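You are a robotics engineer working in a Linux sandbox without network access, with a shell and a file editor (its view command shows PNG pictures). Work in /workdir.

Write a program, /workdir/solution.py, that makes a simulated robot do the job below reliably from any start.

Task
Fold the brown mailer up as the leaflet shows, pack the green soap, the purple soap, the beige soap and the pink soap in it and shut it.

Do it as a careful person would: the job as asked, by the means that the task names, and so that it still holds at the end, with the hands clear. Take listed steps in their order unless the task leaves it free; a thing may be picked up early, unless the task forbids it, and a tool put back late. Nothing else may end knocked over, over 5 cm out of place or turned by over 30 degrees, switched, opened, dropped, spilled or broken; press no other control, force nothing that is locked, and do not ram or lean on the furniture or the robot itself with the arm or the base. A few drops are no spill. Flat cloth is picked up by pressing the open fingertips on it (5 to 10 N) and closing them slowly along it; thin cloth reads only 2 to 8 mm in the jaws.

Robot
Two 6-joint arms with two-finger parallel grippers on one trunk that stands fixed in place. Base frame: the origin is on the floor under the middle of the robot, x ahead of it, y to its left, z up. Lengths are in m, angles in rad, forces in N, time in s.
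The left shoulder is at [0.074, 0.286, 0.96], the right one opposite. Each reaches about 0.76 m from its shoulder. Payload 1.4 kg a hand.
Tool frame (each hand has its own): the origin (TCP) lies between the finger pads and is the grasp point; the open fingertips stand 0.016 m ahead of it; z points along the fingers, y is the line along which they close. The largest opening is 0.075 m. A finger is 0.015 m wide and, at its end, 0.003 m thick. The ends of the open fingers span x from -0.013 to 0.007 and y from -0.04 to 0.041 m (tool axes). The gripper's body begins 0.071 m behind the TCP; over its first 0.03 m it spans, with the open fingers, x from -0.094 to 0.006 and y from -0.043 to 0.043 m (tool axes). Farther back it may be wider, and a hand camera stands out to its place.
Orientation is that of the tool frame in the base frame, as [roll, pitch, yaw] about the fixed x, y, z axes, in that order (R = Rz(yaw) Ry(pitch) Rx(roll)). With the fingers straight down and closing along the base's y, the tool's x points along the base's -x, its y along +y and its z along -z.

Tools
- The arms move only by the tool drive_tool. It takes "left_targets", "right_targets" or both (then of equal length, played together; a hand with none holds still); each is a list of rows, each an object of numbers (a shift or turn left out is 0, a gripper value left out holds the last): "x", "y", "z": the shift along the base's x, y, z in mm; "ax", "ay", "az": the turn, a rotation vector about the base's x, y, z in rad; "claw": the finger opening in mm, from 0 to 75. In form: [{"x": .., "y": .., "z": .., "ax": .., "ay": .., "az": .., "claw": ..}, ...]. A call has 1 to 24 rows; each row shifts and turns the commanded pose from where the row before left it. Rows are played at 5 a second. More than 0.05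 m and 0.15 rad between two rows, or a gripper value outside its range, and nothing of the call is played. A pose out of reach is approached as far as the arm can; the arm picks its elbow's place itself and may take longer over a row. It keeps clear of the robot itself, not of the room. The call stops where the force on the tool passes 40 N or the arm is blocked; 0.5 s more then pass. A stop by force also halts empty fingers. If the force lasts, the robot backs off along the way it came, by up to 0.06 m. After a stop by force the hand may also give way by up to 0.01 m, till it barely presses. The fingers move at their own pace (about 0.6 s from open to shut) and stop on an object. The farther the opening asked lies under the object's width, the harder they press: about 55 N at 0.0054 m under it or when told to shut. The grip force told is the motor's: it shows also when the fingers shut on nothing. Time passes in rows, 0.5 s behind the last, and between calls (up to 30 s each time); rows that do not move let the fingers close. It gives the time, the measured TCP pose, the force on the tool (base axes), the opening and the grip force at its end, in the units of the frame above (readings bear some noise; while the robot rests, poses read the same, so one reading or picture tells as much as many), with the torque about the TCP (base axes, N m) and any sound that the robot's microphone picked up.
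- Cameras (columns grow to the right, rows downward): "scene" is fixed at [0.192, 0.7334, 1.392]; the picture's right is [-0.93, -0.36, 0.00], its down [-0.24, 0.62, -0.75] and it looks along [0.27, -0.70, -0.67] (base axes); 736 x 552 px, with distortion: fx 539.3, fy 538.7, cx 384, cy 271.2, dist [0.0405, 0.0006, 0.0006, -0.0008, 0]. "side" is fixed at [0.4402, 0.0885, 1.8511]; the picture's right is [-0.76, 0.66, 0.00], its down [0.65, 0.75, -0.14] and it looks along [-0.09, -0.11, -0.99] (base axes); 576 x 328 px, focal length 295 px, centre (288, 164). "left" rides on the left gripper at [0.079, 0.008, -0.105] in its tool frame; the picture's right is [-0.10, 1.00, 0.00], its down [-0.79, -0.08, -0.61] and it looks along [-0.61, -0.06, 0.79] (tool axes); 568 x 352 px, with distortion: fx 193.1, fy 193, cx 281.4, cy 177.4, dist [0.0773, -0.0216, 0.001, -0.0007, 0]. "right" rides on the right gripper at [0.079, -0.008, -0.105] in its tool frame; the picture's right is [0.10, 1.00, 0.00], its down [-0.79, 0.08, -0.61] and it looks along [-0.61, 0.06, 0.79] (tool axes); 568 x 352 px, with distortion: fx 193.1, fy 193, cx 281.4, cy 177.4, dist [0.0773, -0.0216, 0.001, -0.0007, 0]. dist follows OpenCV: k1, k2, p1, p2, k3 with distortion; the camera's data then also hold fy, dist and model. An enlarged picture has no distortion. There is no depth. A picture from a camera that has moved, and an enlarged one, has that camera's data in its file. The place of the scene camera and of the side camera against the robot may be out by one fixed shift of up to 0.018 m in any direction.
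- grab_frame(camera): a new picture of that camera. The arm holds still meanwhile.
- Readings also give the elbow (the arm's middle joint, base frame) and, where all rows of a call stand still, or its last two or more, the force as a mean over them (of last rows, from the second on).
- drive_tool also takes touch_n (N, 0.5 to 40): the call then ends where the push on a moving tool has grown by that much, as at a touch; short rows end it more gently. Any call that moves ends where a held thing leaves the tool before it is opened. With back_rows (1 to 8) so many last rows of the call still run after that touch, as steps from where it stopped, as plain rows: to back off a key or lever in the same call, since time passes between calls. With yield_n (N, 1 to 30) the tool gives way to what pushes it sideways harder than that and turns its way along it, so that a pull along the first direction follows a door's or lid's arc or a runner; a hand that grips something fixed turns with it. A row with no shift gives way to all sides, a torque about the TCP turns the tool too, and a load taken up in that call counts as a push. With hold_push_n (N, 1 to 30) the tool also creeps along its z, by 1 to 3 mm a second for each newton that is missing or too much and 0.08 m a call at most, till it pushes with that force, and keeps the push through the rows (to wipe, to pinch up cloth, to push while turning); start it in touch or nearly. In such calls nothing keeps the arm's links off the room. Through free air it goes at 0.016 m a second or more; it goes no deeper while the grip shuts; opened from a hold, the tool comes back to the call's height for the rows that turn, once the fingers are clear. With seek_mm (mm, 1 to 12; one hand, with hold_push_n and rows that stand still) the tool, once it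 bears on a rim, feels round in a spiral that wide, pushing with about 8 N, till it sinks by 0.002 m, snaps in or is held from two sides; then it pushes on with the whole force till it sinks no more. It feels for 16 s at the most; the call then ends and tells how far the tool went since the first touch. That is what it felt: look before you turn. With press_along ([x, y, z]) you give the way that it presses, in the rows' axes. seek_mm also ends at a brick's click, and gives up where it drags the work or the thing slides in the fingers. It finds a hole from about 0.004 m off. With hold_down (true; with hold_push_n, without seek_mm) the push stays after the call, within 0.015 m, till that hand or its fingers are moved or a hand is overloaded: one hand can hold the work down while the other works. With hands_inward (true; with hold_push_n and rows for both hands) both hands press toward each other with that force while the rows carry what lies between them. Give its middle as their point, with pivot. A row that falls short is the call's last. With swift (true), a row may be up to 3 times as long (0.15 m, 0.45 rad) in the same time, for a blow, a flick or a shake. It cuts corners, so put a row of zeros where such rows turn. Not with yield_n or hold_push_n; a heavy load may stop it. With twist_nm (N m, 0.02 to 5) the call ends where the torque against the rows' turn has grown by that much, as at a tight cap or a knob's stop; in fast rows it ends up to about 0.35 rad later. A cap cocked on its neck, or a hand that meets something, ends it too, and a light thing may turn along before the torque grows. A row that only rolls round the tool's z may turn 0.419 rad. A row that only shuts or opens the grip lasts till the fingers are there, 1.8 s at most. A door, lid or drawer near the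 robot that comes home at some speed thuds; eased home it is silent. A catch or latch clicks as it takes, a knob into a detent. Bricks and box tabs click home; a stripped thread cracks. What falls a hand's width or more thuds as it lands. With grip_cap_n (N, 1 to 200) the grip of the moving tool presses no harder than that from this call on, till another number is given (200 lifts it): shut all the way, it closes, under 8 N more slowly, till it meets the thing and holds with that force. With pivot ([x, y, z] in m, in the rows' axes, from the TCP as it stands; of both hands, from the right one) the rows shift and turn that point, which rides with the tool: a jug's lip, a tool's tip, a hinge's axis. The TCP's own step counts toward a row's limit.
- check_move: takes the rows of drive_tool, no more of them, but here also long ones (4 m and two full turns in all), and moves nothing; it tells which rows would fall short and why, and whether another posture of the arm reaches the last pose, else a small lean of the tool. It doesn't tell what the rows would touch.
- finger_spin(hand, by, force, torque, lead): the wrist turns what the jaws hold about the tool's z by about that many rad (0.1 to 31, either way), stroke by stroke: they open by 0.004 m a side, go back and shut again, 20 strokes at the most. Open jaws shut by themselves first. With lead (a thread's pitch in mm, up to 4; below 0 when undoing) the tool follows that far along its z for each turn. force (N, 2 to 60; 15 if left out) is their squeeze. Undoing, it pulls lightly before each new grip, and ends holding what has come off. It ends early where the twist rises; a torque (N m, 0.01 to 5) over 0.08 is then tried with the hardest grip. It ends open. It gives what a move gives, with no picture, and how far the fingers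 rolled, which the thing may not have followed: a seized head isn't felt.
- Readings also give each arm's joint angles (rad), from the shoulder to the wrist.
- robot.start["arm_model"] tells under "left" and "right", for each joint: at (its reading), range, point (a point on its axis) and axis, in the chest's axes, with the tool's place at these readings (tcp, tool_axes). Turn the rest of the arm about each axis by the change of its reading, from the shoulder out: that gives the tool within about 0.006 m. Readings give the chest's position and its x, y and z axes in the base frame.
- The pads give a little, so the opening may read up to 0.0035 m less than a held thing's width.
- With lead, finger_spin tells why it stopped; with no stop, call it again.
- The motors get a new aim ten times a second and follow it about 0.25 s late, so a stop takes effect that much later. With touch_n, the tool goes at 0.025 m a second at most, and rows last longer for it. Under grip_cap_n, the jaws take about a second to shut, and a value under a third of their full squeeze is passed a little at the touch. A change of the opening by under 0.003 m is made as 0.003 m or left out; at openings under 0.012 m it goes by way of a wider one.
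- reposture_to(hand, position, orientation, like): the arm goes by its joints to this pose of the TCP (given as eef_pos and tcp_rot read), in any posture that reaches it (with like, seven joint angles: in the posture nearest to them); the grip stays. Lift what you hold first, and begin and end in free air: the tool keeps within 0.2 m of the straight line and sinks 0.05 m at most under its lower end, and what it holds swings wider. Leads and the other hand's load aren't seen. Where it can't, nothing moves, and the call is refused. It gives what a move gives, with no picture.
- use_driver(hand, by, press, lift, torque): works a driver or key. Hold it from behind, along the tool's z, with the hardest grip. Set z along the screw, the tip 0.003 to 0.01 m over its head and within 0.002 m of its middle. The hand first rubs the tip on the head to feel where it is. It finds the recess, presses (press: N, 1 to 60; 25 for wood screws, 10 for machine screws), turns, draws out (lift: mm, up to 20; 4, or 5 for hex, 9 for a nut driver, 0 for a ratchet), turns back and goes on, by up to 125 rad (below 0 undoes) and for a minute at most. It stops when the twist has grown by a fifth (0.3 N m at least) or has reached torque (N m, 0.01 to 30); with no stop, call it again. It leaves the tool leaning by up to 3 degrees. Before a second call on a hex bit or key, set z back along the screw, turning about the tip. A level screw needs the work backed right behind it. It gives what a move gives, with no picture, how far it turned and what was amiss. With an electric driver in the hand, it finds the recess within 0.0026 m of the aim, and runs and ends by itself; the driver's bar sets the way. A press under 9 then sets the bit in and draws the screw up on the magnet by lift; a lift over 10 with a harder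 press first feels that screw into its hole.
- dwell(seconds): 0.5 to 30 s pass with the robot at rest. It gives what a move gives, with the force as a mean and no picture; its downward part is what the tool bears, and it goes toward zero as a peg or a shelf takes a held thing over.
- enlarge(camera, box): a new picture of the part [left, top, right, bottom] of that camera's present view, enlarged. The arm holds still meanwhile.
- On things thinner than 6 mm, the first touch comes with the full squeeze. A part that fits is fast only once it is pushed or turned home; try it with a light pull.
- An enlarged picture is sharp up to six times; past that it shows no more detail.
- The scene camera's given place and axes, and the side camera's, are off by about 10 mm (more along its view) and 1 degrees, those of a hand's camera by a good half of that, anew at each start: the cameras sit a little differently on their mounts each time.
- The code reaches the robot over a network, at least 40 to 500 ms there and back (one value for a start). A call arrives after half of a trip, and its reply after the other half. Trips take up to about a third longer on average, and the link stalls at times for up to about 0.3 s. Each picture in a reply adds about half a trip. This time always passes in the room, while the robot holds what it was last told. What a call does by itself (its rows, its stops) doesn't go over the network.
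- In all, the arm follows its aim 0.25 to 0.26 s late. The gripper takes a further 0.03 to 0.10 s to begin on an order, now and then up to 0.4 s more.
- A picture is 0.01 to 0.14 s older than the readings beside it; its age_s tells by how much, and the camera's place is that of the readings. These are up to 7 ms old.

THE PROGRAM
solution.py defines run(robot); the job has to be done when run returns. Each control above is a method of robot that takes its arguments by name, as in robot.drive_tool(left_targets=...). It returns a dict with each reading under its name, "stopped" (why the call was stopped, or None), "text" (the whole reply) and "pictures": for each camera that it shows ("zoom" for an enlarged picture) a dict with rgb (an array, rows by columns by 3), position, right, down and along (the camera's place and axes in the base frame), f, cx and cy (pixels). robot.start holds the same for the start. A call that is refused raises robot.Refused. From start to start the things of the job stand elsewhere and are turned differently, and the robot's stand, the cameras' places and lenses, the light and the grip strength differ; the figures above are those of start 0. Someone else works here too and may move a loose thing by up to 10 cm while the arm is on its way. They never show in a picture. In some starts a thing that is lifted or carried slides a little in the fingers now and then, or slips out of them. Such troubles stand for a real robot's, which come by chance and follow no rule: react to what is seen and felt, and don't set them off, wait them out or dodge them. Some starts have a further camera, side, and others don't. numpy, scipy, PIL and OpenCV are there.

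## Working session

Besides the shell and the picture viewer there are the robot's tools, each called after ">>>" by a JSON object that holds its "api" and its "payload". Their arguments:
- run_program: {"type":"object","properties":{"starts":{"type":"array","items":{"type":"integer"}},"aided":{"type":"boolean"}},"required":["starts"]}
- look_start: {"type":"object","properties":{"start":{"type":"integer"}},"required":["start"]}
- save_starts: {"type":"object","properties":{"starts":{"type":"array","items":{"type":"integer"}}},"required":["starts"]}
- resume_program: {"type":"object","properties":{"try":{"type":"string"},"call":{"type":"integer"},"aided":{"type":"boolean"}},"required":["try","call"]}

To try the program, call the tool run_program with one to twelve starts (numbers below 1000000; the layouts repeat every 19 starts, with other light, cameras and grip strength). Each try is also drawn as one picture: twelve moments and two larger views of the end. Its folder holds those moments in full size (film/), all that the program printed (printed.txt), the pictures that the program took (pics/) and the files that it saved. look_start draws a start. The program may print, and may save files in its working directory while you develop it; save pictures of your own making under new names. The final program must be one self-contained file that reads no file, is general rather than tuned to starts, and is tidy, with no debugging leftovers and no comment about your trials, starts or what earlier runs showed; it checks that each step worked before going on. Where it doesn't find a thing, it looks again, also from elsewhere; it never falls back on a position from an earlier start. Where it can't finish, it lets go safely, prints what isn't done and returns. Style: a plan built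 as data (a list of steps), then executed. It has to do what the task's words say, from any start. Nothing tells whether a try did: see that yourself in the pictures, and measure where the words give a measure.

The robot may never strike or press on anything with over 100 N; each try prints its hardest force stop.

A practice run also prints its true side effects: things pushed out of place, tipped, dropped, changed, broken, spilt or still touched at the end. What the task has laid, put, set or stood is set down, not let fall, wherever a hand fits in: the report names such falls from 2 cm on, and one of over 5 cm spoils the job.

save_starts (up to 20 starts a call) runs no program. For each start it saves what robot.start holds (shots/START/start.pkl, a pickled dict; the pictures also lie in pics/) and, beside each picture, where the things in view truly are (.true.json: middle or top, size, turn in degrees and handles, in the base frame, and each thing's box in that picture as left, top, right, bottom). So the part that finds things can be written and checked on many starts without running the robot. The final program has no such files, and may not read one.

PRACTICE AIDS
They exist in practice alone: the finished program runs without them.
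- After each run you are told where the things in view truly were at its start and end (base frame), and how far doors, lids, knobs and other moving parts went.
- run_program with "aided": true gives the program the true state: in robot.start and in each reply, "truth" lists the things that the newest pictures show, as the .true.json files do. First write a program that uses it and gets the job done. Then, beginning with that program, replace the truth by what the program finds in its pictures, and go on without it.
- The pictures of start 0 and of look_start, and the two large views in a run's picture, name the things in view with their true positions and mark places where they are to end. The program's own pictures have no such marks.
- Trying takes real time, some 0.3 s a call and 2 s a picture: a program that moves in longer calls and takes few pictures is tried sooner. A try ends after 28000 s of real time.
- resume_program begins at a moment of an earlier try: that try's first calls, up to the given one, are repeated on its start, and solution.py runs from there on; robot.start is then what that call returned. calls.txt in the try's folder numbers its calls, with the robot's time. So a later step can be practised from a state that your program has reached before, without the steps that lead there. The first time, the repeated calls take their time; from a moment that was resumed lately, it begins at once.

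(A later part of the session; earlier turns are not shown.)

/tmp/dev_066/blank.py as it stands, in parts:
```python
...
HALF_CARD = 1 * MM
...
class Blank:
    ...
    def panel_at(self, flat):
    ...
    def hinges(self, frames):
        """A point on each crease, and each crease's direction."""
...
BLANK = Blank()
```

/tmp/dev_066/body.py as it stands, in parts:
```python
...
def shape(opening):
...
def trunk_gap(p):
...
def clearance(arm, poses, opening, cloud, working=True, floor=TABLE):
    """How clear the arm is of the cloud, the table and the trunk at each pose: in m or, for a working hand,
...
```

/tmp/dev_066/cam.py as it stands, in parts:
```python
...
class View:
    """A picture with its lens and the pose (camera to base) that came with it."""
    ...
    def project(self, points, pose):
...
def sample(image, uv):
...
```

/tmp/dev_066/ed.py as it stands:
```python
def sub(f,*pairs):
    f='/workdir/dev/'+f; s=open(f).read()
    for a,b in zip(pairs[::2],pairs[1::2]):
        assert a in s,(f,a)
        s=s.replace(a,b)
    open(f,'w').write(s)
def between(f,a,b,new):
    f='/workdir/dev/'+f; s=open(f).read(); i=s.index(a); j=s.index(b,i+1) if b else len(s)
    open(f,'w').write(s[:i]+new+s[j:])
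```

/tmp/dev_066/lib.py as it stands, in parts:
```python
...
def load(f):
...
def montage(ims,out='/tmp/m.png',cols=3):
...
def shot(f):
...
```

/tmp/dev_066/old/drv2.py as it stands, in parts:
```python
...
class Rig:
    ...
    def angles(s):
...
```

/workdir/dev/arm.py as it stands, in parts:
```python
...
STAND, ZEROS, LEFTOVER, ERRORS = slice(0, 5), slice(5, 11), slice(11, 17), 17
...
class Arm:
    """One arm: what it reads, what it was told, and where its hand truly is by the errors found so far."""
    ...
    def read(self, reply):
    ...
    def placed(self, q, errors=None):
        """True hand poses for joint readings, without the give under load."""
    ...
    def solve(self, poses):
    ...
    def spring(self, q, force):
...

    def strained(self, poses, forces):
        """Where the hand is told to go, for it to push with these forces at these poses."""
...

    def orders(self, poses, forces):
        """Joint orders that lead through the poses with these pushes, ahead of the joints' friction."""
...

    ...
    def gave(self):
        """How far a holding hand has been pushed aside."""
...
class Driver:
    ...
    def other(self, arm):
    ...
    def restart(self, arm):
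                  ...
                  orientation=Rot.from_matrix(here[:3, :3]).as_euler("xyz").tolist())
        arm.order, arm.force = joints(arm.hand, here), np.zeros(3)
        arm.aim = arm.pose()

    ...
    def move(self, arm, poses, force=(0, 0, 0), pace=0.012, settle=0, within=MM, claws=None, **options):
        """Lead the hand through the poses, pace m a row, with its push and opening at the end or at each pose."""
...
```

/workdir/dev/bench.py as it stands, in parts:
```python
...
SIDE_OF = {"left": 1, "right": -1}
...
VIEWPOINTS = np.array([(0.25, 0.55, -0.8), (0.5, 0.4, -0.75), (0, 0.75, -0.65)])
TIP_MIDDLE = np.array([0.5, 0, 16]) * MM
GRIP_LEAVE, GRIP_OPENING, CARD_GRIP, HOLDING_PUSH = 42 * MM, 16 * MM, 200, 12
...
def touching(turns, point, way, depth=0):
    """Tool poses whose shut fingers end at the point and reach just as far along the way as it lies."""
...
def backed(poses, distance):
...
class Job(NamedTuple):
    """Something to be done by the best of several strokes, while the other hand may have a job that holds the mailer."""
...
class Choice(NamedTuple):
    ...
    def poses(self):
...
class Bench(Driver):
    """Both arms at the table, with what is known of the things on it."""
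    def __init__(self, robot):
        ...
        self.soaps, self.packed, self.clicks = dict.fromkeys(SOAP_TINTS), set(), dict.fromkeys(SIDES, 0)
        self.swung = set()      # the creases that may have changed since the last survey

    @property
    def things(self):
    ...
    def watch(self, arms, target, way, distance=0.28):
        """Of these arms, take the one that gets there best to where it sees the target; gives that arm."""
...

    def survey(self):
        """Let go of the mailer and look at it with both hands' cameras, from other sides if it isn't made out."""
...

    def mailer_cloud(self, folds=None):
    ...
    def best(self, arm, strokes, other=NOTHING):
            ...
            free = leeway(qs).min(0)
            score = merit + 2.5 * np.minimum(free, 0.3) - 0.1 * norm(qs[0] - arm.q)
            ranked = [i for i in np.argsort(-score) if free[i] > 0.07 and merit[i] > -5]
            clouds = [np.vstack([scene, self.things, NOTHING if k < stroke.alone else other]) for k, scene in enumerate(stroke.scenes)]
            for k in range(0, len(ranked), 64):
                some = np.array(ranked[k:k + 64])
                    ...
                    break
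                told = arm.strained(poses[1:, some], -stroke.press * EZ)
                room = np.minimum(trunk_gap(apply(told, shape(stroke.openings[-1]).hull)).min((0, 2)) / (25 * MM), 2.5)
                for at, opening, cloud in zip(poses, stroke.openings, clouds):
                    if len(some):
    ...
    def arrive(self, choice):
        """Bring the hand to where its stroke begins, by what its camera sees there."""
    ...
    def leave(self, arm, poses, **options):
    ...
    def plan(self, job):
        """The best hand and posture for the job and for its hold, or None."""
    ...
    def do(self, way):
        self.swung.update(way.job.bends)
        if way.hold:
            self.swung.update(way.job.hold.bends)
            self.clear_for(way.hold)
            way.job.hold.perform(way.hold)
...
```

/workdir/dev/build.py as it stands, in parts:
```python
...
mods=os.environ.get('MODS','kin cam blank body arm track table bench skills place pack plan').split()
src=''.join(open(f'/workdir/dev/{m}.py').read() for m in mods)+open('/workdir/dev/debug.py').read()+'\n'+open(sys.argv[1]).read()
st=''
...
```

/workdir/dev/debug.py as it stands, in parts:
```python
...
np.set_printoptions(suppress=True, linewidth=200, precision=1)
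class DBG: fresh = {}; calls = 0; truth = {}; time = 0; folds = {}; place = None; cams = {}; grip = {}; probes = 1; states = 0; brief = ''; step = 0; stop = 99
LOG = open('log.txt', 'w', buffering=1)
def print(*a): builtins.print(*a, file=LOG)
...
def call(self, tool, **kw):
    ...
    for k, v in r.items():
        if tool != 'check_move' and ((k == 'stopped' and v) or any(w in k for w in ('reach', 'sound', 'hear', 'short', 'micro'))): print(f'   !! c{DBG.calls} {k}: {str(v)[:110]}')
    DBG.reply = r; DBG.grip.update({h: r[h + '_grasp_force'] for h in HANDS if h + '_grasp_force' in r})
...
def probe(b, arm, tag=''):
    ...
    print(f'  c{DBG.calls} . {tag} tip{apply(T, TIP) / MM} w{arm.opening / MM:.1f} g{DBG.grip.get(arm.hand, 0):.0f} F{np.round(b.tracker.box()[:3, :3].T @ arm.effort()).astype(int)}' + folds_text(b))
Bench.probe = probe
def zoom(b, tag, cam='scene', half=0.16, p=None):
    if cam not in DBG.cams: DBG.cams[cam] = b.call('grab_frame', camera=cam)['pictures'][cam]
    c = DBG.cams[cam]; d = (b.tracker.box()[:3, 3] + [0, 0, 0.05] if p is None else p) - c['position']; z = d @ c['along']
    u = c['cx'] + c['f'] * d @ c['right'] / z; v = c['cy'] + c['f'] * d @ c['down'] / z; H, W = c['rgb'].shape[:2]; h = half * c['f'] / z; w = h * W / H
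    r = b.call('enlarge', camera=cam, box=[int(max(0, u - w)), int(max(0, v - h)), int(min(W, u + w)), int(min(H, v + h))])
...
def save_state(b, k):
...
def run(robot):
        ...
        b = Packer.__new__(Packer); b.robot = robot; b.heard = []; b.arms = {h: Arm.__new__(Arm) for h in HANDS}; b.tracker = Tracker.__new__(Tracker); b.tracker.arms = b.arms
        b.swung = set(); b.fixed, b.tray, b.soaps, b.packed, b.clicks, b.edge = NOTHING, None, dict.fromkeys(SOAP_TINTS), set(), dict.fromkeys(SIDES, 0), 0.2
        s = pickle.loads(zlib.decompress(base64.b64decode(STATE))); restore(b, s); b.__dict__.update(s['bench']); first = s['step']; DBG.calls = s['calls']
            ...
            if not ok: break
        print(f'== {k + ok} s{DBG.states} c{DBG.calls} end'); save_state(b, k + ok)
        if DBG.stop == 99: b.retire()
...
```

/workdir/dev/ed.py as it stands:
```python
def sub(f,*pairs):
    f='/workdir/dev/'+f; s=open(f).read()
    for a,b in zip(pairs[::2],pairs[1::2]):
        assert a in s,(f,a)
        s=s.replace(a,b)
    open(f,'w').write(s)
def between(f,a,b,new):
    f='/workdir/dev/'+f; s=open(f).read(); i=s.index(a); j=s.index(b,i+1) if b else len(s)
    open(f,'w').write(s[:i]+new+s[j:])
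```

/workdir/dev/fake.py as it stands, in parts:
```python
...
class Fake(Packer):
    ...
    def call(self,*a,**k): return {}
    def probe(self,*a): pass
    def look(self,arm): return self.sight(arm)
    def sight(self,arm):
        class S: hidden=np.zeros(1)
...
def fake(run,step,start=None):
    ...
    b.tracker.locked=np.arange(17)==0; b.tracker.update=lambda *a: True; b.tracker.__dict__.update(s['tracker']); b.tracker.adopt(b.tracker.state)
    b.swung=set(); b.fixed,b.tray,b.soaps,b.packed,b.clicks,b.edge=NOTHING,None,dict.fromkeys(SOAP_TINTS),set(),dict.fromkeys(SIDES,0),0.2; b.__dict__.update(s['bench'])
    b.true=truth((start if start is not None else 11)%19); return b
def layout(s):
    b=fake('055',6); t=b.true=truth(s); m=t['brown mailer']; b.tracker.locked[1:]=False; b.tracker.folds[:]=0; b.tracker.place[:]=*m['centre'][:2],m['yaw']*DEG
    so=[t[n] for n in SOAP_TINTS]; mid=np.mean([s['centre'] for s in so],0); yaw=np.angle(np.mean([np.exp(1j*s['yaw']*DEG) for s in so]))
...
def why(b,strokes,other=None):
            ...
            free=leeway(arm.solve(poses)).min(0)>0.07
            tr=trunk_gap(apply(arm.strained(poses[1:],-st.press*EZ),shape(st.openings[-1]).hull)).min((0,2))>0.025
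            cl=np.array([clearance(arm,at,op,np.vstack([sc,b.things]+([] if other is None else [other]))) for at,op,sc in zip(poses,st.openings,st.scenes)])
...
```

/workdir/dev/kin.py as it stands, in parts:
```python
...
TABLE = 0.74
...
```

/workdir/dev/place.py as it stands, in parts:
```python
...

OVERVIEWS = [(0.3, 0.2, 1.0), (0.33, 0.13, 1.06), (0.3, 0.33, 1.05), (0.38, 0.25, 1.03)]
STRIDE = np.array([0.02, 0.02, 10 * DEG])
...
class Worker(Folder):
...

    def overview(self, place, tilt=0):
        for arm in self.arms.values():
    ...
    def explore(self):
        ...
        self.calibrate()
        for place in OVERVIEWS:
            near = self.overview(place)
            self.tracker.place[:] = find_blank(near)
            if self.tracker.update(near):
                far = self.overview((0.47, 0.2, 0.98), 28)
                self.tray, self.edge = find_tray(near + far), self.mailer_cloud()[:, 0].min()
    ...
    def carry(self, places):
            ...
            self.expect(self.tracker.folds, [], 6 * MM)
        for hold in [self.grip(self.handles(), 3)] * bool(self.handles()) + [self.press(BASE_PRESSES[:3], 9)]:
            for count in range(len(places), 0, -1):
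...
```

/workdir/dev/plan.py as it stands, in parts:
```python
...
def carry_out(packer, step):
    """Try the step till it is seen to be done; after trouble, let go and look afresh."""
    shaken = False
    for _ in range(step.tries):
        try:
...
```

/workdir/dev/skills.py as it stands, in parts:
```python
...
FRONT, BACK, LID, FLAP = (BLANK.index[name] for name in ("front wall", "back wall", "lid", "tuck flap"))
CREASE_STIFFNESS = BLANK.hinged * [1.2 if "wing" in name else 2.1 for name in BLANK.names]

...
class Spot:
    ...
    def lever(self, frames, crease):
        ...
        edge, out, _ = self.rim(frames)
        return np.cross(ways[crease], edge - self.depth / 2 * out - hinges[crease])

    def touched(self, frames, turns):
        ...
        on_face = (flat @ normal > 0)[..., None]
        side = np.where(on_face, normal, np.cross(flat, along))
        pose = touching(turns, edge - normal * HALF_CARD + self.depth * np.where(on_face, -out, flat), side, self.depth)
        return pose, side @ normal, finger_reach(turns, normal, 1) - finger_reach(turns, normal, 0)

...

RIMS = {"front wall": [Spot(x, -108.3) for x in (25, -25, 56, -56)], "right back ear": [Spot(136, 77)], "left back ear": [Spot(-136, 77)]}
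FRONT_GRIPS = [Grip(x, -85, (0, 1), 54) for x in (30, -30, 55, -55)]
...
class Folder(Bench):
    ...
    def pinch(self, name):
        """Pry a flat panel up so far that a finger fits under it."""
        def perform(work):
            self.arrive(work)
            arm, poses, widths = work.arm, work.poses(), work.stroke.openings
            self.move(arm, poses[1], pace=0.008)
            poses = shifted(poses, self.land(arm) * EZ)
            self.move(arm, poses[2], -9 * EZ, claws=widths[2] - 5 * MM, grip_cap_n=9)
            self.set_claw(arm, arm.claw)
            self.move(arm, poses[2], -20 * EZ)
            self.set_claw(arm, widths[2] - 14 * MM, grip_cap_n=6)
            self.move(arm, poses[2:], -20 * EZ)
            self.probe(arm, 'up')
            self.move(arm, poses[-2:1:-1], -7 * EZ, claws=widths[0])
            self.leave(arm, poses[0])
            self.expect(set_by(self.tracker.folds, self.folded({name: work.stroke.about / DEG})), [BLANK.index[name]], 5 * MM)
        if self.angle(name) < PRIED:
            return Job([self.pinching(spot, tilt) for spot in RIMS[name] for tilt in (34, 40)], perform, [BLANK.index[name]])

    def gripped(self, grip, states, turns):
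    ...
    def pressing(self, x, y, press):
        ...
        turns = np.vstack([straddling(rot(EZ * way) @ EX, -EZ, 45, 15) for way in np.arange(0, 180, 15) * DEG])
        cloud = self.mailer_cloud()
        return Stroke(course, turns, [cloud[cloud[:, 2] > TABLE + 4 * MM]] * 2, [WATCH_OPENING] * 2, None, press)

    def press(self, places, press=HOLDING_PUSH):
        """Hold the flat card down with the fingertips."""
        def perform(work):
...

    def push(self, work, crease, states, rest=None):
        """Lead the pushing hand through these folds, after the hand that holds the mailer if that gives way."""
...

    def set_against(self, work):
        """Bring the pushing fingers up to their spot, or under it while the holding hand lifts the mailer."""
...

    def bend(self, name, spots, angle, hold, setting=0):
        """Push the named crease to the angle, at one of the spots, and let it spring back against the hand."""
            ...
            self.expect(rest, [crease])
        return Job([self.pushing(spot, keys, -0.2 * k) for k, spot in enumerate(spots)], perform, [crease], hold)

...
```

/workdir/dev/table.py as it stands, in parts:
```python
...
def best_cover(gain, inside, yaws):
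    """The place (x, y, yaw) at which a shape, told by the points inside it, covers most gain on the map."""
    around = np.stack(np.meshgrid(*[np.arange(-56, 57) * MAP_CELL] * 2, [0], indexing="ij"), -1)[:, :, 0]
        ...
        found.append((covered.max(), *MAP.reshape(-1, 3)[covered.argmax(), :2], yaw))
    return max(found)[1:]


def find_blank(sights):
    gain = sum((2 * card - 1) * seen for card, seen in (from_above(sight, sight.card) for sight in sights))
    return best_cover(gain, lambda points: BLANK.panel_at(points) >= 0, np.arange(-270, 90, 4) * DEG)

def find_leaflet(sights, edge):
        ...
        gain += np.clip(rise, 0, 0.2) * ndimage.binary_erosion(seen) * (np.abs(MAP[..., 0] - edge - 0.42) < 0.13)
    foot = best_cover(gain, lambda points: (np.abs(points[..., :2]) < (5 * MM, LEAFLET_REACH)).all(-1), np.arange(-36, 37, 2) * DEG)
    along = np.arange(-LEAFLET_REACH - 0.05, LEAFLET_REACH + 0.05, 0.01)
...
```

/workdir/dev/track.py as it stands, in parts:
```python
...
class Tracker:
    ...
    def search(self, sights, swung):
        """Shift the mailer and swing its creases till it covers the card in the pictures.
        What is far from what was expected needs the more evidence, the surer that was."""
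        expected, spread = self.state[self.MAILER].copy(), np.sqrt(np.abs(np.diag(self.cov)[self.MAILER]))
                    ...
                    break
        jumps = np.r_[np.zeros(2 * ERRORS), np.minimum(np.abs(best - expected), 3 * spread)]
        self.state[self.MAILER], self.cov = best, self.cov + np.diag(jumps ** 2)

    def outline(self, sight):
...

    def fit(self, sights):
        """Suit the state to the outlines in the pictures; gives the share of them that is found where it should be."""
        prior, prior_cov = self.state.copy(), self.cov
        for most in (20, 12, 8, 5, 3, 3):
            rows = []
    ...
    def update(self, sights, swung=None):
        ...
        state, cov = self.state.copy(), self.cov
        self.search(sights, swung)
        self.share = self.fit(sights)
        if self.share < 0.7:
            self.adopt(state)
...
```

View /tmp/m.png

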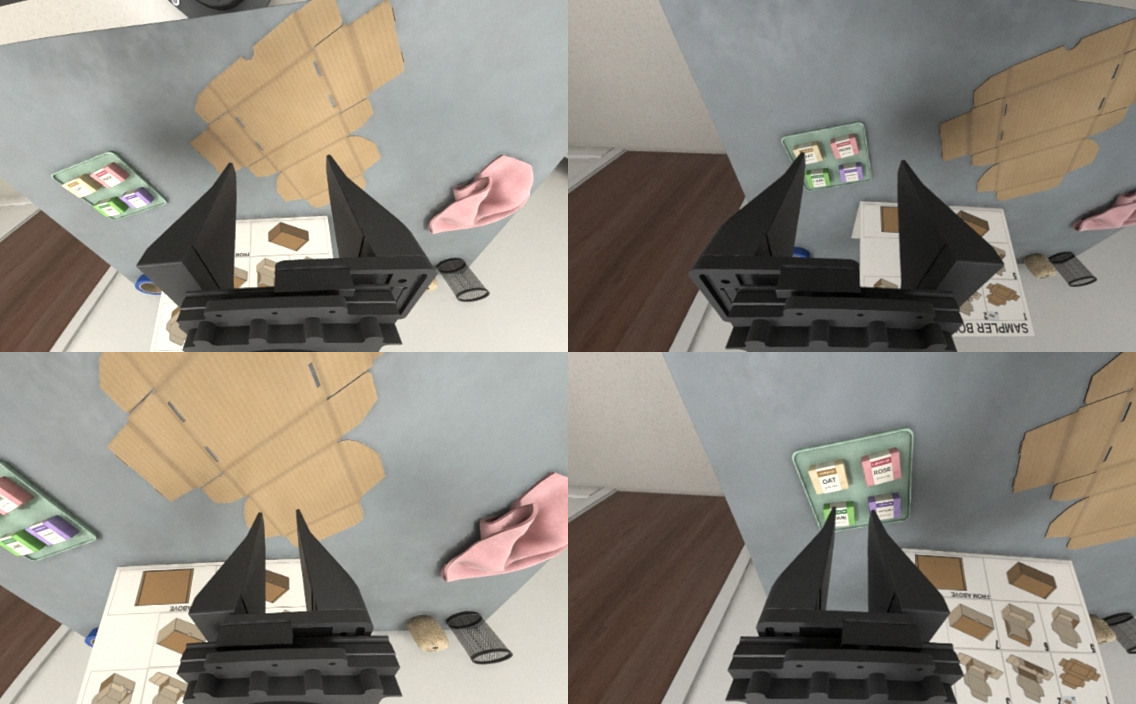

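```bash
cd /workdir; cat > dev/redo.py <<'E'
exec(open('/workdir/dev/fake.py').read())
def sights(run,cs):
    arms={h:Arm.__new__(Arm) for h in HANDS}; S=[]
    for k in cs:
        d=shot(glob.glob(f'/workdir/runs/{run}/c{k:04d}_*.pkl')[0])
        for h in HANDS:
            arms[h].__dict__.update(copy.deepcopy(d['state']['arms'][h]))
            if arms[h].load: arms[h].load=Load(*arms[h].load)
        S.append(Sight(arms[d['hand']],View(d['pic']),arms[OTHER[d['hand']]]))
    tr=Tracker.__new__(Tracker); tr.arms=arms; tr.__dict__.update(copy.deepcopy(d['state']['tracker'])); tr.adopt(tr.state)
    return tr,S,d
def overlay(tr,s,card=False):
    im=(np.dstack([s.card*255]*3) if card else s.view.rgb).astype(np.uint8).copy(); fr=tr.frames()
    for i,o in enumerate(BLANK.outline):
        p=apply(fr[i],BLANK.rim[BLANK.rim_owner==i]); uv=s.view.project(p,s.camera()); cv2.polylines(im,[np.int32(uv*16)],True,(255,0,0),1,cv2.LINE_AA,4)
    return im
def redo(run,c,swung=None,n=2):
    tr,S,d=sights(run,range(c-n+1,c+1))
    if n>1 and swung is None: swung=pickle.load(open(f'/workdir/runs/{run}/g{c:04d}.pkl','rb'))
    p0=tr.place*[1e3,1e3,1/DEG]; f0=np.round(tr.folds/DEG).astype(int); ok=tr.update(S,swung)
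    print(c,p0,f0,'->',ok,f'{tr.share:.2f}',tr.place*[1e3,1e3,1/DEG],np.round(tr.folds/DEG).astype(int)); return tr,S
E
cat > /tmp/a.py <<'E'
exec(open('/workdir/dev/redo.py').read())
tr,S,d=sights('068_start0',(19,20)); print([s.card_tint for s in S]); tr.place[:]=find_blank(S); print(tr.place*[1e3,1e3,1/DEG])
for s in S: print(np.median(sample(s.tints,s.view.project(apply(on_table(.339,.204,-64*DEG),BLANK.face),s.camera())),0)*100, s.card_tint*100, np.quantile(from_above(s,s.tints)[0][...,0],[.2,.5])*100)
montage([overlay(tr,s,1) for s in S],cols=2)
E
python3 /tmp/a.py
```

```text
[array([0.4, 0.1], dtype=float32), array([0.4, 0. ], dtype=float32)]
[385. 185.  58.]
[43.8  5.5] [44.1  5.6] [-1.3  5. ]
[41.   4.6] [42.2  4.9] [-3.7  4.6]
```

View /tmp/m.png

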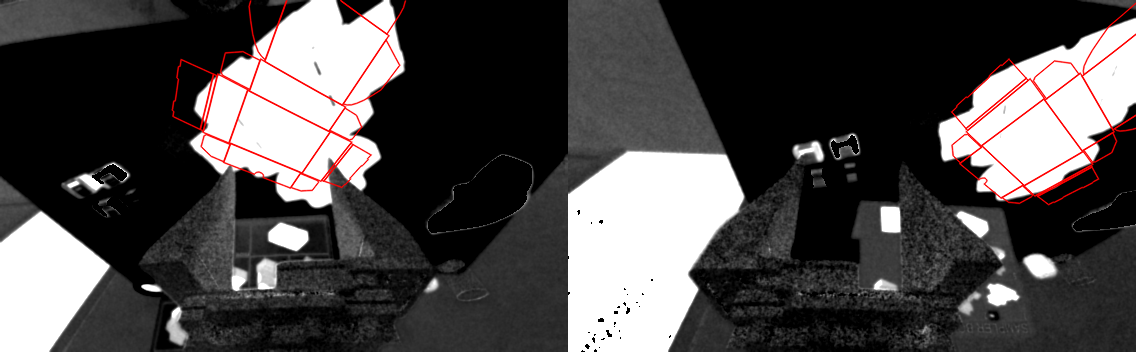

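```bash
cd /workdir; cat > /tmp/a.py <<'E'
exec(open('/workdir/dev/redo.py').read())
for run,cs in (('068_start0',(19,20)),('068_start0',(42,43)),('068_start7',(19,20)),('068_start13',(19,20))):
    tr,S,d=sights(run,cs); print(run,[np.array(find_blank([s]))*[1e3,1e3,1/DEG] for s in S],[x for x in d['truth'] if x['name']=='brown mailer'][0]['centre'])
tr,S,d=sights('068_start0',(19,20))
montage([np.dstack([255*c*m+60*(1-m)]*3)[::-1,::-1].repeat(2,0).repeat(2,1) for c,m in (from_above(s,s.card) for s in S)],cols=2)
b=layout(0)
for p in OVERVIEWS+[(0.47,0.2,0.98)]: print(p,[leeway(b.arms['left'].solve(frame(rot(-EY*t*DEG)@axes(-EZ,-EX),p))).round(2) for t in (0,10,20,28)])
E
python3 /tmp/a.py
```

```text
068_start0 [array([335., 200., -62.]), array([370., 155.,  50.])] [0.339, 0.204, 0.741]
068_start0 [array([335., 200., -62.]), array([370., 155.,  50.])] [0.339, 0.204, 0.741]
068_start7 [array([ 270.,  285., -102.]), array([245., 245., -98.])] [0.286, 0.258, 0.741]
068_start13 [array([485., 270., -98.]), array([505., 300., -94.])] [0.482, 0.269, 0.741]
(0.3, 0.2, 1.0) [np.float64(0.12), np.float64(0.27), np.float64(0.42), np.float64(0.54)]
(0.33, 0.13, 1.06) [np.float64(-0.2), np.float64(-0.02), np.float64(0.16), np.float64(0.31)]
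(0.3, 0.33, 1.05) [np.float64(-0.08), np.float64(0.08), np.float64(0.24), np.float64(0.37)]
(0.38, 0.25, 1.03) [np.float64(-0.07), np.float64(0.14), np.float64(0.35), np.float64(0.51)]
(0.47, 0.2, 0.98) [np.float64(-0.21), np.float64(0.17), np.float64(0.41), np.float64(0.51)]
```

```bash
cd /workdir; python3 - <<'E'
import sys; sys.path.insert(0,'/workdir/dev')
from ed import *
sub('debug.py',"print(f'== {k + ok} s{DBG.states} c{DBG.calls} end'); save_state(b, k + ok)","print(f'== {k + bool(ok)} s{DBG.states} c{DBG.calls} end'); save_state(b, k + bool(ok))")
sub('debug.py',"print(f'   !! c{DBG.calls} {k}: {str(v)[:110]}')","print(f'   !! c{DBG.calls} {k[:11]}: {str(v)[:110]}')")
E
cat > /tmp/e.py <<'E'
DBG.stop=2
PLAN[1]=PLAN[1]._replace(tries=1)
_push=Folder.push
def push(self,work,crease,states,rest=None):
    if rest is None: return _push(self,work,crease,states,rest)
    for s in states:
        _push(self,work,crease,[s],rest); DBG.folds.pop('front wall',0); DBG.folds['front wall']=(-9,-9)
        T=inv(self.tracker.box())@work.arm.aim
        self.probe(work.arm,f'{s[crease]/DEG:.0f} aim{apply(T,TIP)/MM} ff{self.tracker.box()[:3,:3].T@work.arm.force}')
Folder.push=push
E
python3 dev/build.py /tmp/e.py 068_start13 5; grep -n -m3 -A2 "out of reach" runs/068_start7/calls.txt | cut -c1-600
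```

```text
resume 068_start13 call 109
```

>>> {"api": "resume_program", "payload": {"try": "068_start13", "call": 109, "aided": true}}

```text
start 13: the program ran to its end; ended at 348 s after 90 calls; force stops 0; side effects: none; picture: runs/069_start13/film.png
truly, at the start (base frame, m): brown mailer middle [0.482, 0.269, 0.741], turned -96.0 degrees; green soap middle [0.527, -0.05, 0.754], turned -55.0 degrees; brown mailer inside top [0.486, 0.268, 0.742], turned -96.0 degrees; purple soap middle [0.577, -0.11, 0.754], turned -52.0 degrees; beige soap middle [0.583, -0.004, 0.754], turned -49.0 degrees; pink soap middle [0.633, -0.064, 0.754], turned -46.0 degrees; brown mailer right front ear middle [0.39, 0.169, 0.741], turned to -0.0 degrees (shut 90.0, open 0.0); brown mailer front wall middle [0.401, 0.278, 0.741], turned to 0.0 degrees (shut 90.0, open 0.0); brown mailer right outer wall middle [0.47, 0.156, 0.741], turned to -0.0 degrees (shut 90.0, open 0.0); brown mailer right wall top middle [0.467, 0.127, 0.741], turned to 0.0 degrees (shut 90.0, open 0.0); brown mailer right inner wall middle [0.463, 0.098, 0.741], turned to 0.0 degrees (shut 90.0, open 0.0); brown mailer left front ear middle [0.414, 0.386, 0.741], turned to -0.0 degrees (shut 90.0, open 0.0); brown mailer right back ear middle [0.551, 0.151, 0.741], turned to 0.0 degrees (shut 90.0, open 0.0); brown mailer back wall middle [0.564, 0.259, 0.741], turned to -0.0 degrees (shut 90.0, open 0.0); brown mailer left outer wall middle [0.495, 0.381, 0.741], turned to -0.0 degrees (shut 90.0, open 0.0); brown mailer left wall top middle [0.498, 0.41, 0.741], turned to 0.0 degrees (shut 90.0, open 0.0)
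truly, at the end (base frame, m): brown mailer middle [0.481, 0.268, 0.741], turned -96.0 degrees; green soap middle [0.527, -0.05, 0.754], turned -55.0 degrees; brown mailer inside top [0.485, 0.267, 0.743], turned -96.0 degrees; purple soap middle [0.577, -0.11, 0.754], turned -52.0 degrees; beige soap middle [0.583, -0.004, 0.754], turned -49.0 degrees; pink soap middle [0.633, -0.064, 0.754], turned -46.0 degrees; brown mailer left outer wall middle [0.493, 0.381, 0.741], turned to 0.0 degrees (shut 90.0, open 0.0); brown mailer left wall top middle [0.496, 0.409, 0.741], turned to -0.0 degrees (shut 90.0, open 0.0); brown mailer left back ear middle [0.573, 0.367, 0.741], turned to 0.0 degrees (shut 90.0, open 0.0); brown mailer left inner wall middle [0.499, 0.438, 0.741], turned to -0.0 degrees (shut 90.0, open 0.0); brown mailer left front ear middle [0.42, 0.383, 0.759], turned to 0.0 degrees (shut 90.0, open 0.0); brown mailer front wall middle [0.408, 0.275, 0.76], turned to 46.4 degrees (shut 90.0, open 0.0); brown mailer right front ear middle [0.397, 0.167, 0.759], turned to 0.0 degrees (shut 90.0, open 0.0); brown mailer right outer wall middle [0.47, 0.155, 0.741], turned to 0.0 degrees (shut 90.0, open 0.0); brown mailer right back ear middle [0.551, 0.153, 0.75], turned to 20.8 degrees (shut 90.0, open 0.0); brown mailer back wall middle [0.564, 0.259, 0.741], turned to -0.0 degrees (shut 90.0, open 0.0)
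truly, parts that move: brown mailer right front ear turns from 90 (shut) to 0 (open) degrees: -0 at the start, -0 to -0 on the way, 0 at the end; brown mailer front wall turns from 90 (shut) to 0 (open) degrees: 0 at the start, 0 to 112.6 on the way, 46.4 at the end; brown mailer right outer wall turns from 90 (shut) to 0 (open) degrees: -0 at the start, -0 to 0.1 on the way, 0 at the end; brown mailer right wall top turns from 90 (shut) to 0 (open) degrees: 0 at the start, 0 to 0.1 on the way, 0.1 at the end; brown mailer right inner wall turns from 90 (shut) to 0 (open) degrees: 0 at the start, 0 to 0 on the way, -0 at the end; brown mailer left front ear turns from 90 (shut) to 0 (open) degrees: -0 at the start, -0 to -0 on the way, 0 at the end; brown mailer right back ear turns from 90 (shut) to 0 (open) degrees: 0 at the start, 0 to 49.2 on the way, 20.8 at the end; brown mailer back wall turns from 90 (shut) to 0 (open) degrees: -0 at the start, -0 to -0 on the way, -0 at the end
FAIL t348 real220  1b
```

```bash
cd /workdir; cat runs/069*/log.txt | cut -c1-170
```

```text
== 1 s0 c109 t0 real0 cpu1 raising a panel to hold the blank by
  c109 bend at[474 267 -96] r s3.3 z[-5  5 -7] x[ 8  5 -3] | hold l s2.2 z[  1   2 -10] x[-5 -8 -3]
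  c113 look l 0.87 d2.6 fw=25(26) rbe=20 M(481,268,0,-96,0)
  c121 look r 0.85 d5.1
  c128 . set miss[ 2.1 -1.3 -0.1] tip[  55.  -100.7    6. ] w0.0 g42 F[ 1 -1  3]
  c132 . 32 aim[ 55.6 -97.7  15.6] ff[0.  0.6 0.9] tip[ 56.5 -96.8  14.1] w0.0 g43 F[0 0 3] fw=25(32)
  c136 . 40 aim[ 55.5 -93.4  21.7] ff[0.  1.4 1.7] tip[ 55.2 -92.1  20.6] w0.0 g43 F[-1  0  2] fw=25(41)
  c140 . 49 aim[ 55.6 -88.1  27.2] ff[-0.   2.5  2.2] tip[ 54.9 -84.1  28.2] w0.0 g43 F[-2  2  1] fw=25(52)
  c144 . 57 aim[ 55.6 -82.7  31.9] ff[-0.   3.4  2.2] tip[ 55.5 -77.6  32.4] w0.0 g42 F[2 0 3] fw=25(61)
  c148 . 65 aim[ 55.6 -77.2  35.7] ff[-0.   4.1  1.9] tip[ 55.5 -73.2  35.4] w0.0 g43 F[-1  3  2] fw=25(68)
  c152 . 74 aim[ 55.6 -72.   38.3] ff[0.  4.7 1.4] tip[ 58.2 -68.3  36.8] w0.0 g42 F[0 2 2] fw=25(76)
  c156 . 82 aim[ 55.6 -66.5  40.2] ff[-0.   5.3  0.8] tip[ 58.1 -62.5  40.6] w0.0 g42 F[ 1  0 -1] fw=25(88)
  c160 . 90 aim[ 55.6 -60.8  41.3] ff[-0.   5.9 -0. ] tip[ 54.6 -64.8  40. ] w0.0 g42 F[0 0 0] fw=25(84)
  c164 . 98 aim[ 55.5 -54.9  41.5] ff[-0.   6.3 -0.9] tip[ 51.8 -51.6  46.8] w0.0 g42 F[-1  0 -2] fw=25(60)
  c168 . 107 aim[ 55.6 -48.9  40.9] ff[-0.   6.5 -2. ] tip[ 74.1 -18.9  33.1] w0.0 g42 F[-1  0  1] fw=25(60)
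  c172 . 115 aim[ 55.5 -43.   39.4] ff[-0.   6.6 -3.1] tip[ 58.6 -39.4  35.8] w0.0 g42 F[-1  0  0] fw=25(60)
  c176 . 123 aim[ 55.5 -37.3  36.9] ff[-0.   6.5 -4.2] tip[ 84.9 -11.1  15.7] w0.0 g42 F[ 0 -1  1] fw=25(60)
  c180 . 131 aim[ 55.4 -31.9  33.7] ff[ 0.   6.2 -5.4] tip[ 58.7 -28.9  30.9] w0.0 g42 F[-1  0  0] fw=25(60)
  c184 . 140 aim[ 55.5 -27.1  29.7] ff[ 0.   5.6 -6.6] tip[ 60.6 -29.2  10.2] w0.0 g42 F[ 1 -2  2] fw=25(54)
  c188 . 148 aim[ 55.6 -23.   25.4] ff[-0.   4.9 -7.8] tip[ 64.7 -19.8  14.4] w0.0 g42 F[-1  0  1] fw=25(54)
  c189 . bent miss[  2.1  -9.4 -11. ] holder[ 0.6 -0.1 -0. ] tip[ 64.6 -19.8  14.4] w0.0 g42 F[-1  0  1]
  c199 survey 0.98 d3.5 fw=47(46)
== 1 s1 c199 end
```

```bash
cd /workdir; python3 - <<'E'
import sys; sys.path.insert(0,'/workdir/dev')
from ed import *
# ---- pushing
sub('skills.py','[1.2 if "wing" in name else 2.1 for name in BLANK.names]','[1.0 if "wing" in name else 1.6 for name in BLANK.names]',
'''        return np.cross(ways[crease], edge - self.depth / 2 * out - hinges[crease])''','''        return np.cross(ways[crease], edge - 0.7 * self.depth * out - hinges[crease])''',
'''        side = np.where(on_face, normal, np.cross(flat, along))
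        pose = touching(turns, edge - normal * HALF_CARD + self.depth * np.where(on_face, -out, flat), side, self.depth)
''','''        side, depth = np.where(on_face, normal, np.cross(flat, along)), min(self.depth, max(11 * MM, (edge[2] - TABLE) / 2))
        pose = touching(turns, edge - normal * HALF_CARD + depth * np.where(on_face, -out, flat), side, depth)
''','[Spot(x, -108.3) for x in (25, -25, 56, -56)]','[Spot(x, -108.3, 15) for x in (25, -25, 56, -56)]')
between('skills.py','    def push(self, work','    def set_against','''    def push(self, work, crease, states, rest, lead):
        """Lead the pushing hand through these folds, after the holding hand if that gives way.
        What it falls short by is added to the lead of its aim; tells whether it stayed on the panel."""
        arm, spot, holder = work.arm, work.stroke.about, self.other(work.arm)
        for folds in states:
            frames = self.tracker.frames(folds)
            lever, normal = spot.lever(frames, crease), spot.rim(frames)[2]
            pose = spot.touched(frames, self.tracker.box()[:3, :3] @ work.turn)[0]
            force = normal * moments(rest, folds)[crease] / max(lever @ normal, 0.02)
            self.move(arm, shifted(pose, holder.gave() + lead), force, pace=0.008)
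            miss = apply(arm.pose(), TIP) - apply(pose, TIP) - holder.gave()
            self.note(arm, f'{folds[crease] / DEG:.0f} miss{self.tracker.box()[:3, :3].T @ miss / MM} lead{self.tracker.box()[:3, :3].T @ lead / MM}')
            if miss @ normal > 15 * MM:
                return False
            lead[:] = np.clip(lead - 0.6 * miss, -20 * MM, 20 * MM)
        return True

''')
between('skills.py','''        def perform(work):
            self.arrive(work)
            self.set_against(work)''','''        return Job([self.pushing(spot, keys''','''        def perform(work):
            self.arrive(work)
            self.set_against(work)
            self.probe(work.arm, f'set miss{work.arm.miss() / MM}')
            arm, spot, rest, lead = work.arm, work.stroke.about, set_by(before, keys[-1]), np.zeros(3)
            steps = 2 + int((keys[-1] - start)[crease] * norm(spot.lever(frames, crease)) / (6 * MM + 0.06 * spot.length))
            arm.way_out = shifted(work.poses()[-1], 0.05 * EZ)
            self.expect(rest, [crease])
            if self.push(work, crease, np.linspace(start, keys[-1], steps)[[*range(1, steps), -1]], before, lead):
                self.probe(arm, f'bent holder{self.other(arm).gave() / MM}')
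                self.call("dwell", seconds=setting)
                self.push(work, crease, np.linspace(keys[-1], rest, 5)[1:], rest, lead)
                arm.way_out = self.pushing(spot, [rest]).course(work.turn)[0][0]
            else:
                arm.way_out = shifted(backed(arm.pose(), 0.02), 0.04 * EZ)
            self.leave(arm, arm.way_out)
''')
sub('skills.py','def bend(self, name, spots, angle, hold, setting=0):','def bend(self, name, spots, angle, hold, setting=0.5):')
sub('debug.py','Bench.probe = probe\n','''Bench.probe = probe
def note(b, arm, tag):
    if DBG.notes: print(f'  c{DBG.calls} : {tag}')
Bench.note = note
''','probes = 1;','probes = 1; notes = 0;')
sub('fake.py','    def probe(self,*a): pass\n','    def probe(self,*a): pass\n    note=probe\n')
# ---- trunk
between('arm.py','    def strained(','    def orders(','''    def trunk_room(self, q, force, opening):
        """How far from the trunk the robot reckons the hand to be told to go, for it to push so at these joint angles."""
        return trunk_gap(apply(chain(self.hand, q + self.spring(q, force))[0], shape(opening).hull)).min(-1)

''')
sub('arm.py','arm.order, arm.force = joints(arm.hand, here), np.zeros(3)','arm.order, arm.way, arm.force = joints(arm.hand, here), np.zeros(6), np.zeros(3)')
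sub('bench.py','''                told = arm.strained(poses[1:, some], -stroke.press * EZ)
                room = np.minimum(trunk_gap(apply(told, shape(stroke.openings[-1]).hull)).min((0, 2)) / (25 * MM), 2.5)
''','''                room = np.min([arm.trunk_room(q, -stroke.press * (k > 0) * EZ, opening)
                               for k, (q, opening) in enumerate(zip(qs[:, some], stroke.openings))], 0) / TRUNK_ROOM
                room = np.minimum(room, 2.5)
''','''            score = merit + 2.5 * np.minimum(free, 0.3) - 0.1 * norm(qs[0] - arm.q)
''','''            score = merit + 2.5 * np.minimum(free, 0.3) - 0.1 * norm(qs[0] - arm.q)
            for q in self.tried[arm.hand]:
                score -= 0.7 * np.exp(-norm(qs[1] - q) ** 2 / 0.1)
''','''        self.swung = set()      # the creases that may have changed since the last survey
''','''        self.swung = set()      # the creases that may have changed since the last survey
        self.tried = {hand: [] for hand in HANDS}   # the postures in which this step was tried
''','''        self.swung.update(way.job.bends)
        if way.hold:''','''        self.swung.update(way.job.bends)
        for choice in filter(None, (way.work, way.hold)):
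            self.tried[choice.arm.hand].append(choice.arm.solve(choice.poses()[1]))
        if way.hold:''','TIP_MIDDLE = np','TRUNK_ROOM = 27 * MM\nTIP_MIDDLE = np')
sub('plan.py','    shaken = False\n    for _','    shaken, packer.tried = False, {hand: [] for hand in HANDS}\n    for _')
sub('fake.py','''trunk_gap(apply(arm.strained(poses[1:],-st.press*EZ),shape(st.openings[-1]).hull)).min((0,2))>0.025''','''np.min([arm.trunk_room(arm.solve(p),-st.press*(k>0)*EZ,o) for k,(p,o) in enumerate(zip(poses,st.openings))],0)>TRUNK_ROOM''',
'b.swung=set();','b.swung=set(); b.tried={h:[] for h in HANDS};')
sub('debug.py','b.swung = set();','b.swung = set(); b.tried = {h: [] for h in HANDS};')
# ---- explore
sub('track.py','''        """Shift the mailer and swing its creases till it covers the card in the pictures.
        What is far from what was expected needs the more evidence, the surer that was."""''','''        """The state in which the mailer, shifted and with its creases swung, best covers the card in the pictures.
        What is far from what was expected needs the more evidence, the surer that was."""''',
'''        jumps = np.r_[np.zeros(2 * ERRORS), np.minimum(np.abs(best - expected), 3 * spread)]
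        self.state[self.MAILER], self.cov = best, self.cov + np.diag(jumps ** 2)
''','''        self.cov = self.cov + np.diag(np.r_[np.zeros(2 * ERRORS), np.minimum(np.abs(best - expected), 3 * spread)] ** 2)
        return np.r_[self.state[:2 * ERRORS], best]
''','''    def fit(self, sights):
        """Suit the state to the outlines in the pictures; gives the share of them that is found where it should be."""
        prior, prior_cov = self.state.copy(), self.cov
''','''    def fit(self, sights, guess):
        """Suit the state to the outlines in the pictures; gives the share of them that is found where it should be."""
        prior, prior_cov = self.state.copy(), self.cov
        self.adopt(guess)
''','''        self.search(sights, swung)
        self.share = self.fit(sights)
''','''        self.share = self.fit(sights, self.search(sights, swung))
''')
sub('table.py','''    """The place (x, y, yaw) at which a shape, told by the points inside it, covers most gain on the map."""''','''    """The most gain on the map that a shape, told by the points inside it, can cover, and its x, y and yaw there."""''',
'return max(found)[1:]','return max(found)','''def find_blank(sights):
    gain = sum((2 * card - 1) * seen for card, seen in (from_above(sight, sight.card) for sight in sights))
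    return best_cover(gain, lambda points: BLANK.panel_at(points) >= 0, np.arange(-270, 90, 4) * DEG)''','''def find_blank(sight):
    card, seen = from_above(sight, sight.card)
    return best_cover((2 * card - 1) * seen, lambda points: BLANK.panel_at(points) >= 0, np.arange(-270, 90, 4) * DEG)''',
'    foot = best_cover(gain,','    _, *foot = best_cover(gain,')
sub('place.py','OVERVIEWS = [(0.3, 0.2, 1.0), (0.33, 0.13, 1.06), (0.3, 0.33, 1.05), (0.38, 0.25, 1.03)]','OVERVIEWS = [((0.3, 0.2, 1.0), 0), ((0.36, 0.14, 1.03), 20), ((0.3, 0.33, 1.01), 8), ((0.4, 0.25, 1.0), 12)]',
'def overview(self, place, tilt=0):','def overview(self, place, tilt):',
'''        for place in OVERVIEWS:
            near = self.overview(place)
            self.tracker.place[:] = find_blank(near)
            if self.tracker.update(near):
''','''        for place, tilt in OVERVIEWS:
            near = self.overview(place, tilt)
            (_, *self.tracker.place[:]), k = max((find_blank(sight), k) for k, sight in enumerate(near))
            if self.tracker.update([near[k]]):
                self.tracker.update([self.sight(self.watch([near[1 - k].arm], self.tracker.box()[:3, 3], VIEWPOINTS[0] * [1, 1 - 2 * (1 - k), 1] * [1, -1, 1]))])
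''')
sub('place.py','''                self.tracker.update([self.sight(self.watch([near[1 - k].arm], self.tracker.box()[:3, 3], VIEWPOINTS[0] * [1, 1 - 2 * (1 - k), 1] * [1, -1, 1]))])
''','''                self.tracker.update([self.sight(self.watch_mailer(near[1 - k].arm, VIEWPOINTS[0]))])
''','''        for hold in [self.grip(self.handles(), 3)] * bool(self.handles()) + [self.press(BASE_PRESSES[:3], 9)]:''','''        for hold in filter(None, (self.handles() and self.grip(self.handles(), 3), self.press(BASE_PRESSES[:3], 9))):''')
sub('bench.py','''            cloud = self.mailer_cloud()
            middle = (cloud.min(0) + cloud.max(0)) / 2
            for arm in sorted(self.arms.values(), key=lambda arm: norm(arm.aim[:3, 3] - middle)):
                self.watch([arm], middle, way * [1, -SIDE_OF[arm.hand], 1])
''','''            for arm in sorted(self.arms.values(), key=lambda arm: norm(arm.aim[:3, 3] - self.tracker.box()[:3, 3])):
                self.watch_mailer(arm, way)
''','''    def survey(self):''','''    def watch_mailer(self, arm, way):
        cloud = self.mailer_cloud()
        return self.watch([arm], (cloud.min(0) + cloud.max(0)) / 2, way * [1, -SIDE_OF[arm.hand], 1])

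    def survey(self):''')
E
cat > /tmp/a.py <<'E'
exec(open('/workdir/dev/redo.py').read())
for run in ('068_start0','068_start7','068_start13'):
    tr,S,d=sights(run,(19,20)); (g,*tr.place[:]),k=max((find_blank(s),k) for k,s in enumerate(S)); m=[x for x in d['truth'] if x['name']=='brown mailer'][0]
    tr.cov[34:37,34:37]=np.diag([.03,.03,.1])**2
    for s in (S[k],S[1-k]): print(run,k,tr.update([s]),f'{tr.share:.2f}',tr.place*[1e3,1e3,1/DEG],m['centre'][:2],m['yaw'])
for c in (154,359): redo('068_start13',c)
b=fake('068',1,7); w=b.plan(b.pinch('front wall'))
print(w and (w.work.arm.hand,w.score))
st=b.pinch('front wall').strokes[0]; a=b.arms['left']
for st in b.pinch('front wall').strokes[::2]:
    P=np.array(st.course(st.turns)[0]); i=np.argmax(st.turns[:,2,2]*0+((b.tracker.box()[:3,:3].T@P[0,:,:3,:3])[:,:,2]@[.3,0,-1])+((b.tracker.box()[:3,:3].T@P[0,:,:3,:3])[:,:,0]@[1,0,.3]))
    print([round(1e3*a.trunk_room(a.solve(P[1,i]),-f*EZ,st.openings[1])) for f in (0,6,20)],round(1e3*trunk_gap(apply(P[1,i],shape(st.openings[1]).hull)).min()))
print([leeway(a.solve(frame(rot(-EY*t*DEG)@axes(-EZ,-EX),p))).round(2) for p,t in OVERVIEWS+[((0.4, 0.24, 0.93),0), ((0.34, 0.3, 0.9),0), ((0.44, 0.15, 0.95),0)]])
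E
python3 /tmp/a.py
```

```text
068_start0 0 True 0.98 [339.  203.1 -62.9] [0.339, 0.204] -64.0
068_start0 0 True 0.98 [350.8 205.4 -62.4] [0.339, 0.204] -64.0
068_start7 0 True 0.98 [ 300.8  259.3 -101.6] [0.286, 0.258] -103.0
068_start7 0 True 0.98 [ 279.5  257.6 -100.8] [0.286, 0.258] -103.0
068_start13 1 True 0.97 [483.4 266.3 -97.1] [0.482, 0.269] -96.0
068_start13 1 True 0.97 [481.1 266.1 -96.8] [0.482, 0.269] -96.0
154 [473.2 264.5 -96.2] [ 0 79  0  0  0 20  0  0  0  0  0  0  0  0  0  0  1] -> True 0.98 [474.7 266.8 -96.1] [ 0 43  0  0  0 20  0  0  0  0  0  0  0  0  0  0  0]
359 [473.2 265.7 -96.3] [ 0 39  0  0  0 21  0  0  0  0  0  0  0  0  0  0  0] -> True 0.91 [424.9 269.7 -97.4] [ 0 39  0  0  0 21  0  0  0  0  0  0  0  0  0  0  0]
None
[0, 0, 0] 0
[0, 2, 12] 6
[0, 0, 0] 0
[5, 9, 19] 13
[np.float64(0.05), np.float64(0.22), np.float64(0.14), np.float64(0.21), np.float64(0.21), np.float64(0.42), np.float64(-0.06)]
```

```bash
cd /workdir; python3 - <<'E'
import sys; sys.path.insert(0,'/workdir/dev')
from ed import *
sub('place.py','(0.44, 0.15, 0.95)','(0.35, 0.15, 0.92)','((0.3, 0.2, 1.0), 0)','((0.31, 0.2, 1.0), 5)')
E
cat > /tmp/a.py <<'E'
exec(open('/workdir/dev/fake.py').read())
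_route=lib.route; n=[0]
def route(arm,goal,opening,things,other):
    try: return _route(arm,goal,opening,things,other)
    except Trouble:
        ends=np.array([arm.solve(arm.aim),arm.solve(goal)]); at=arm.placed(ends)
        sys.stderr.write(f'\n{arm.hand} q{ends[0]/DEG}{ends[1]/DEG} p{at[:,:3,3].ravel()*100} things{clearance(arm,at,opening,things,False)/MM} other{clearance(arm,at,opening,other,False,0)/MM} holds{b.other(arm).holds} otherp{b.other(arm).aim[:3,3]*100} q{b.other(arm).q/DEG}\n')
        pickle.dump((arm.__dict__,goal,opening,things,other),open(f'/tmp/route_{s}.pkl','wb')); os._exit(0)
lib.route=route
s=int(sys.argv[1]); b=layout(s); dry(b)
E
export OMP_NUM_THREADS=1; for s in 12 15; do timeout 250 python3 /tmp/a.py $s > /tmp/d$s.txt 2>&1 & done; wait; for s in 5 2; do timeout 250 python3 /tmp/a.py $s > /tmp/d$s.txt 2>&1 & done; wait; cat /tmp/d12.txt /tmp/d15.txt /tmp/d5.txt /tmp/d2.txt
```

```text
left q[  14.6   25.9  148.6   -6.1  -59.  -104.2][ -4.4  12.8 166.5  -9.6 -21.5 -96.4] p[35.2 20.5 84.1 24.3 18.5 76.4] things[40.   7.7] other[40.  34.6] holdsTrue otherp[34.   3.2 75.8] q[45.1 55.6 74.4 52.9  0.4 51.2]

right q[-27.3  13.2  85.9  84.8  -1.  -27.9][ 72.7  65.5  68.7   5.4 -21.4 -68.4] p[ 30.  -45.  100.   33.4  25.5  77.5] things[40.  22.4] other[40.  35.1] holdsTrue otherp[52.3 28.3 75.9] q[-2.3 50.3 84.  31.5 -2.3  8.3]
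1Pb 2 3Pb 4PB 5C(42,14,-116)tt 6b 7B 8b 9r 10c(42,8,-96)B 11R 12c(44,8,-46)t 13t 14t 15t 16b 
right q[ 13.2  32.6 104.3  25.3  57.5  92.2][ 70.6  72.5  37.2  31.  -63.9  21.8] p[42.6 -4.5 93.2 38.9 22.2 86.7] things[40.  10.2] other[40.  0.] holdsTrue otherp[44.8 14.9 93.8] q[-22.   30.9  73.8  64.7  -5.6  24.2]
1PB 2 3Pb 4PB 5TC(38,6,-94)T 6b 7B 8b 9r 10B 11R 
right q[-38.6  25.5 124.1  45.5  33.2  47.4][ 56.2  50.7  66.2  58.4   4.8 -30. ] p[ 31.8 -35.4  83.7  32.1   8.2  82.7] things[40.  18.3] other[110.  130.7] holdsFalse otherp[ 30.  45. 100.] q[28.  10.7 87.6 81.9  0.3 28.5]
```

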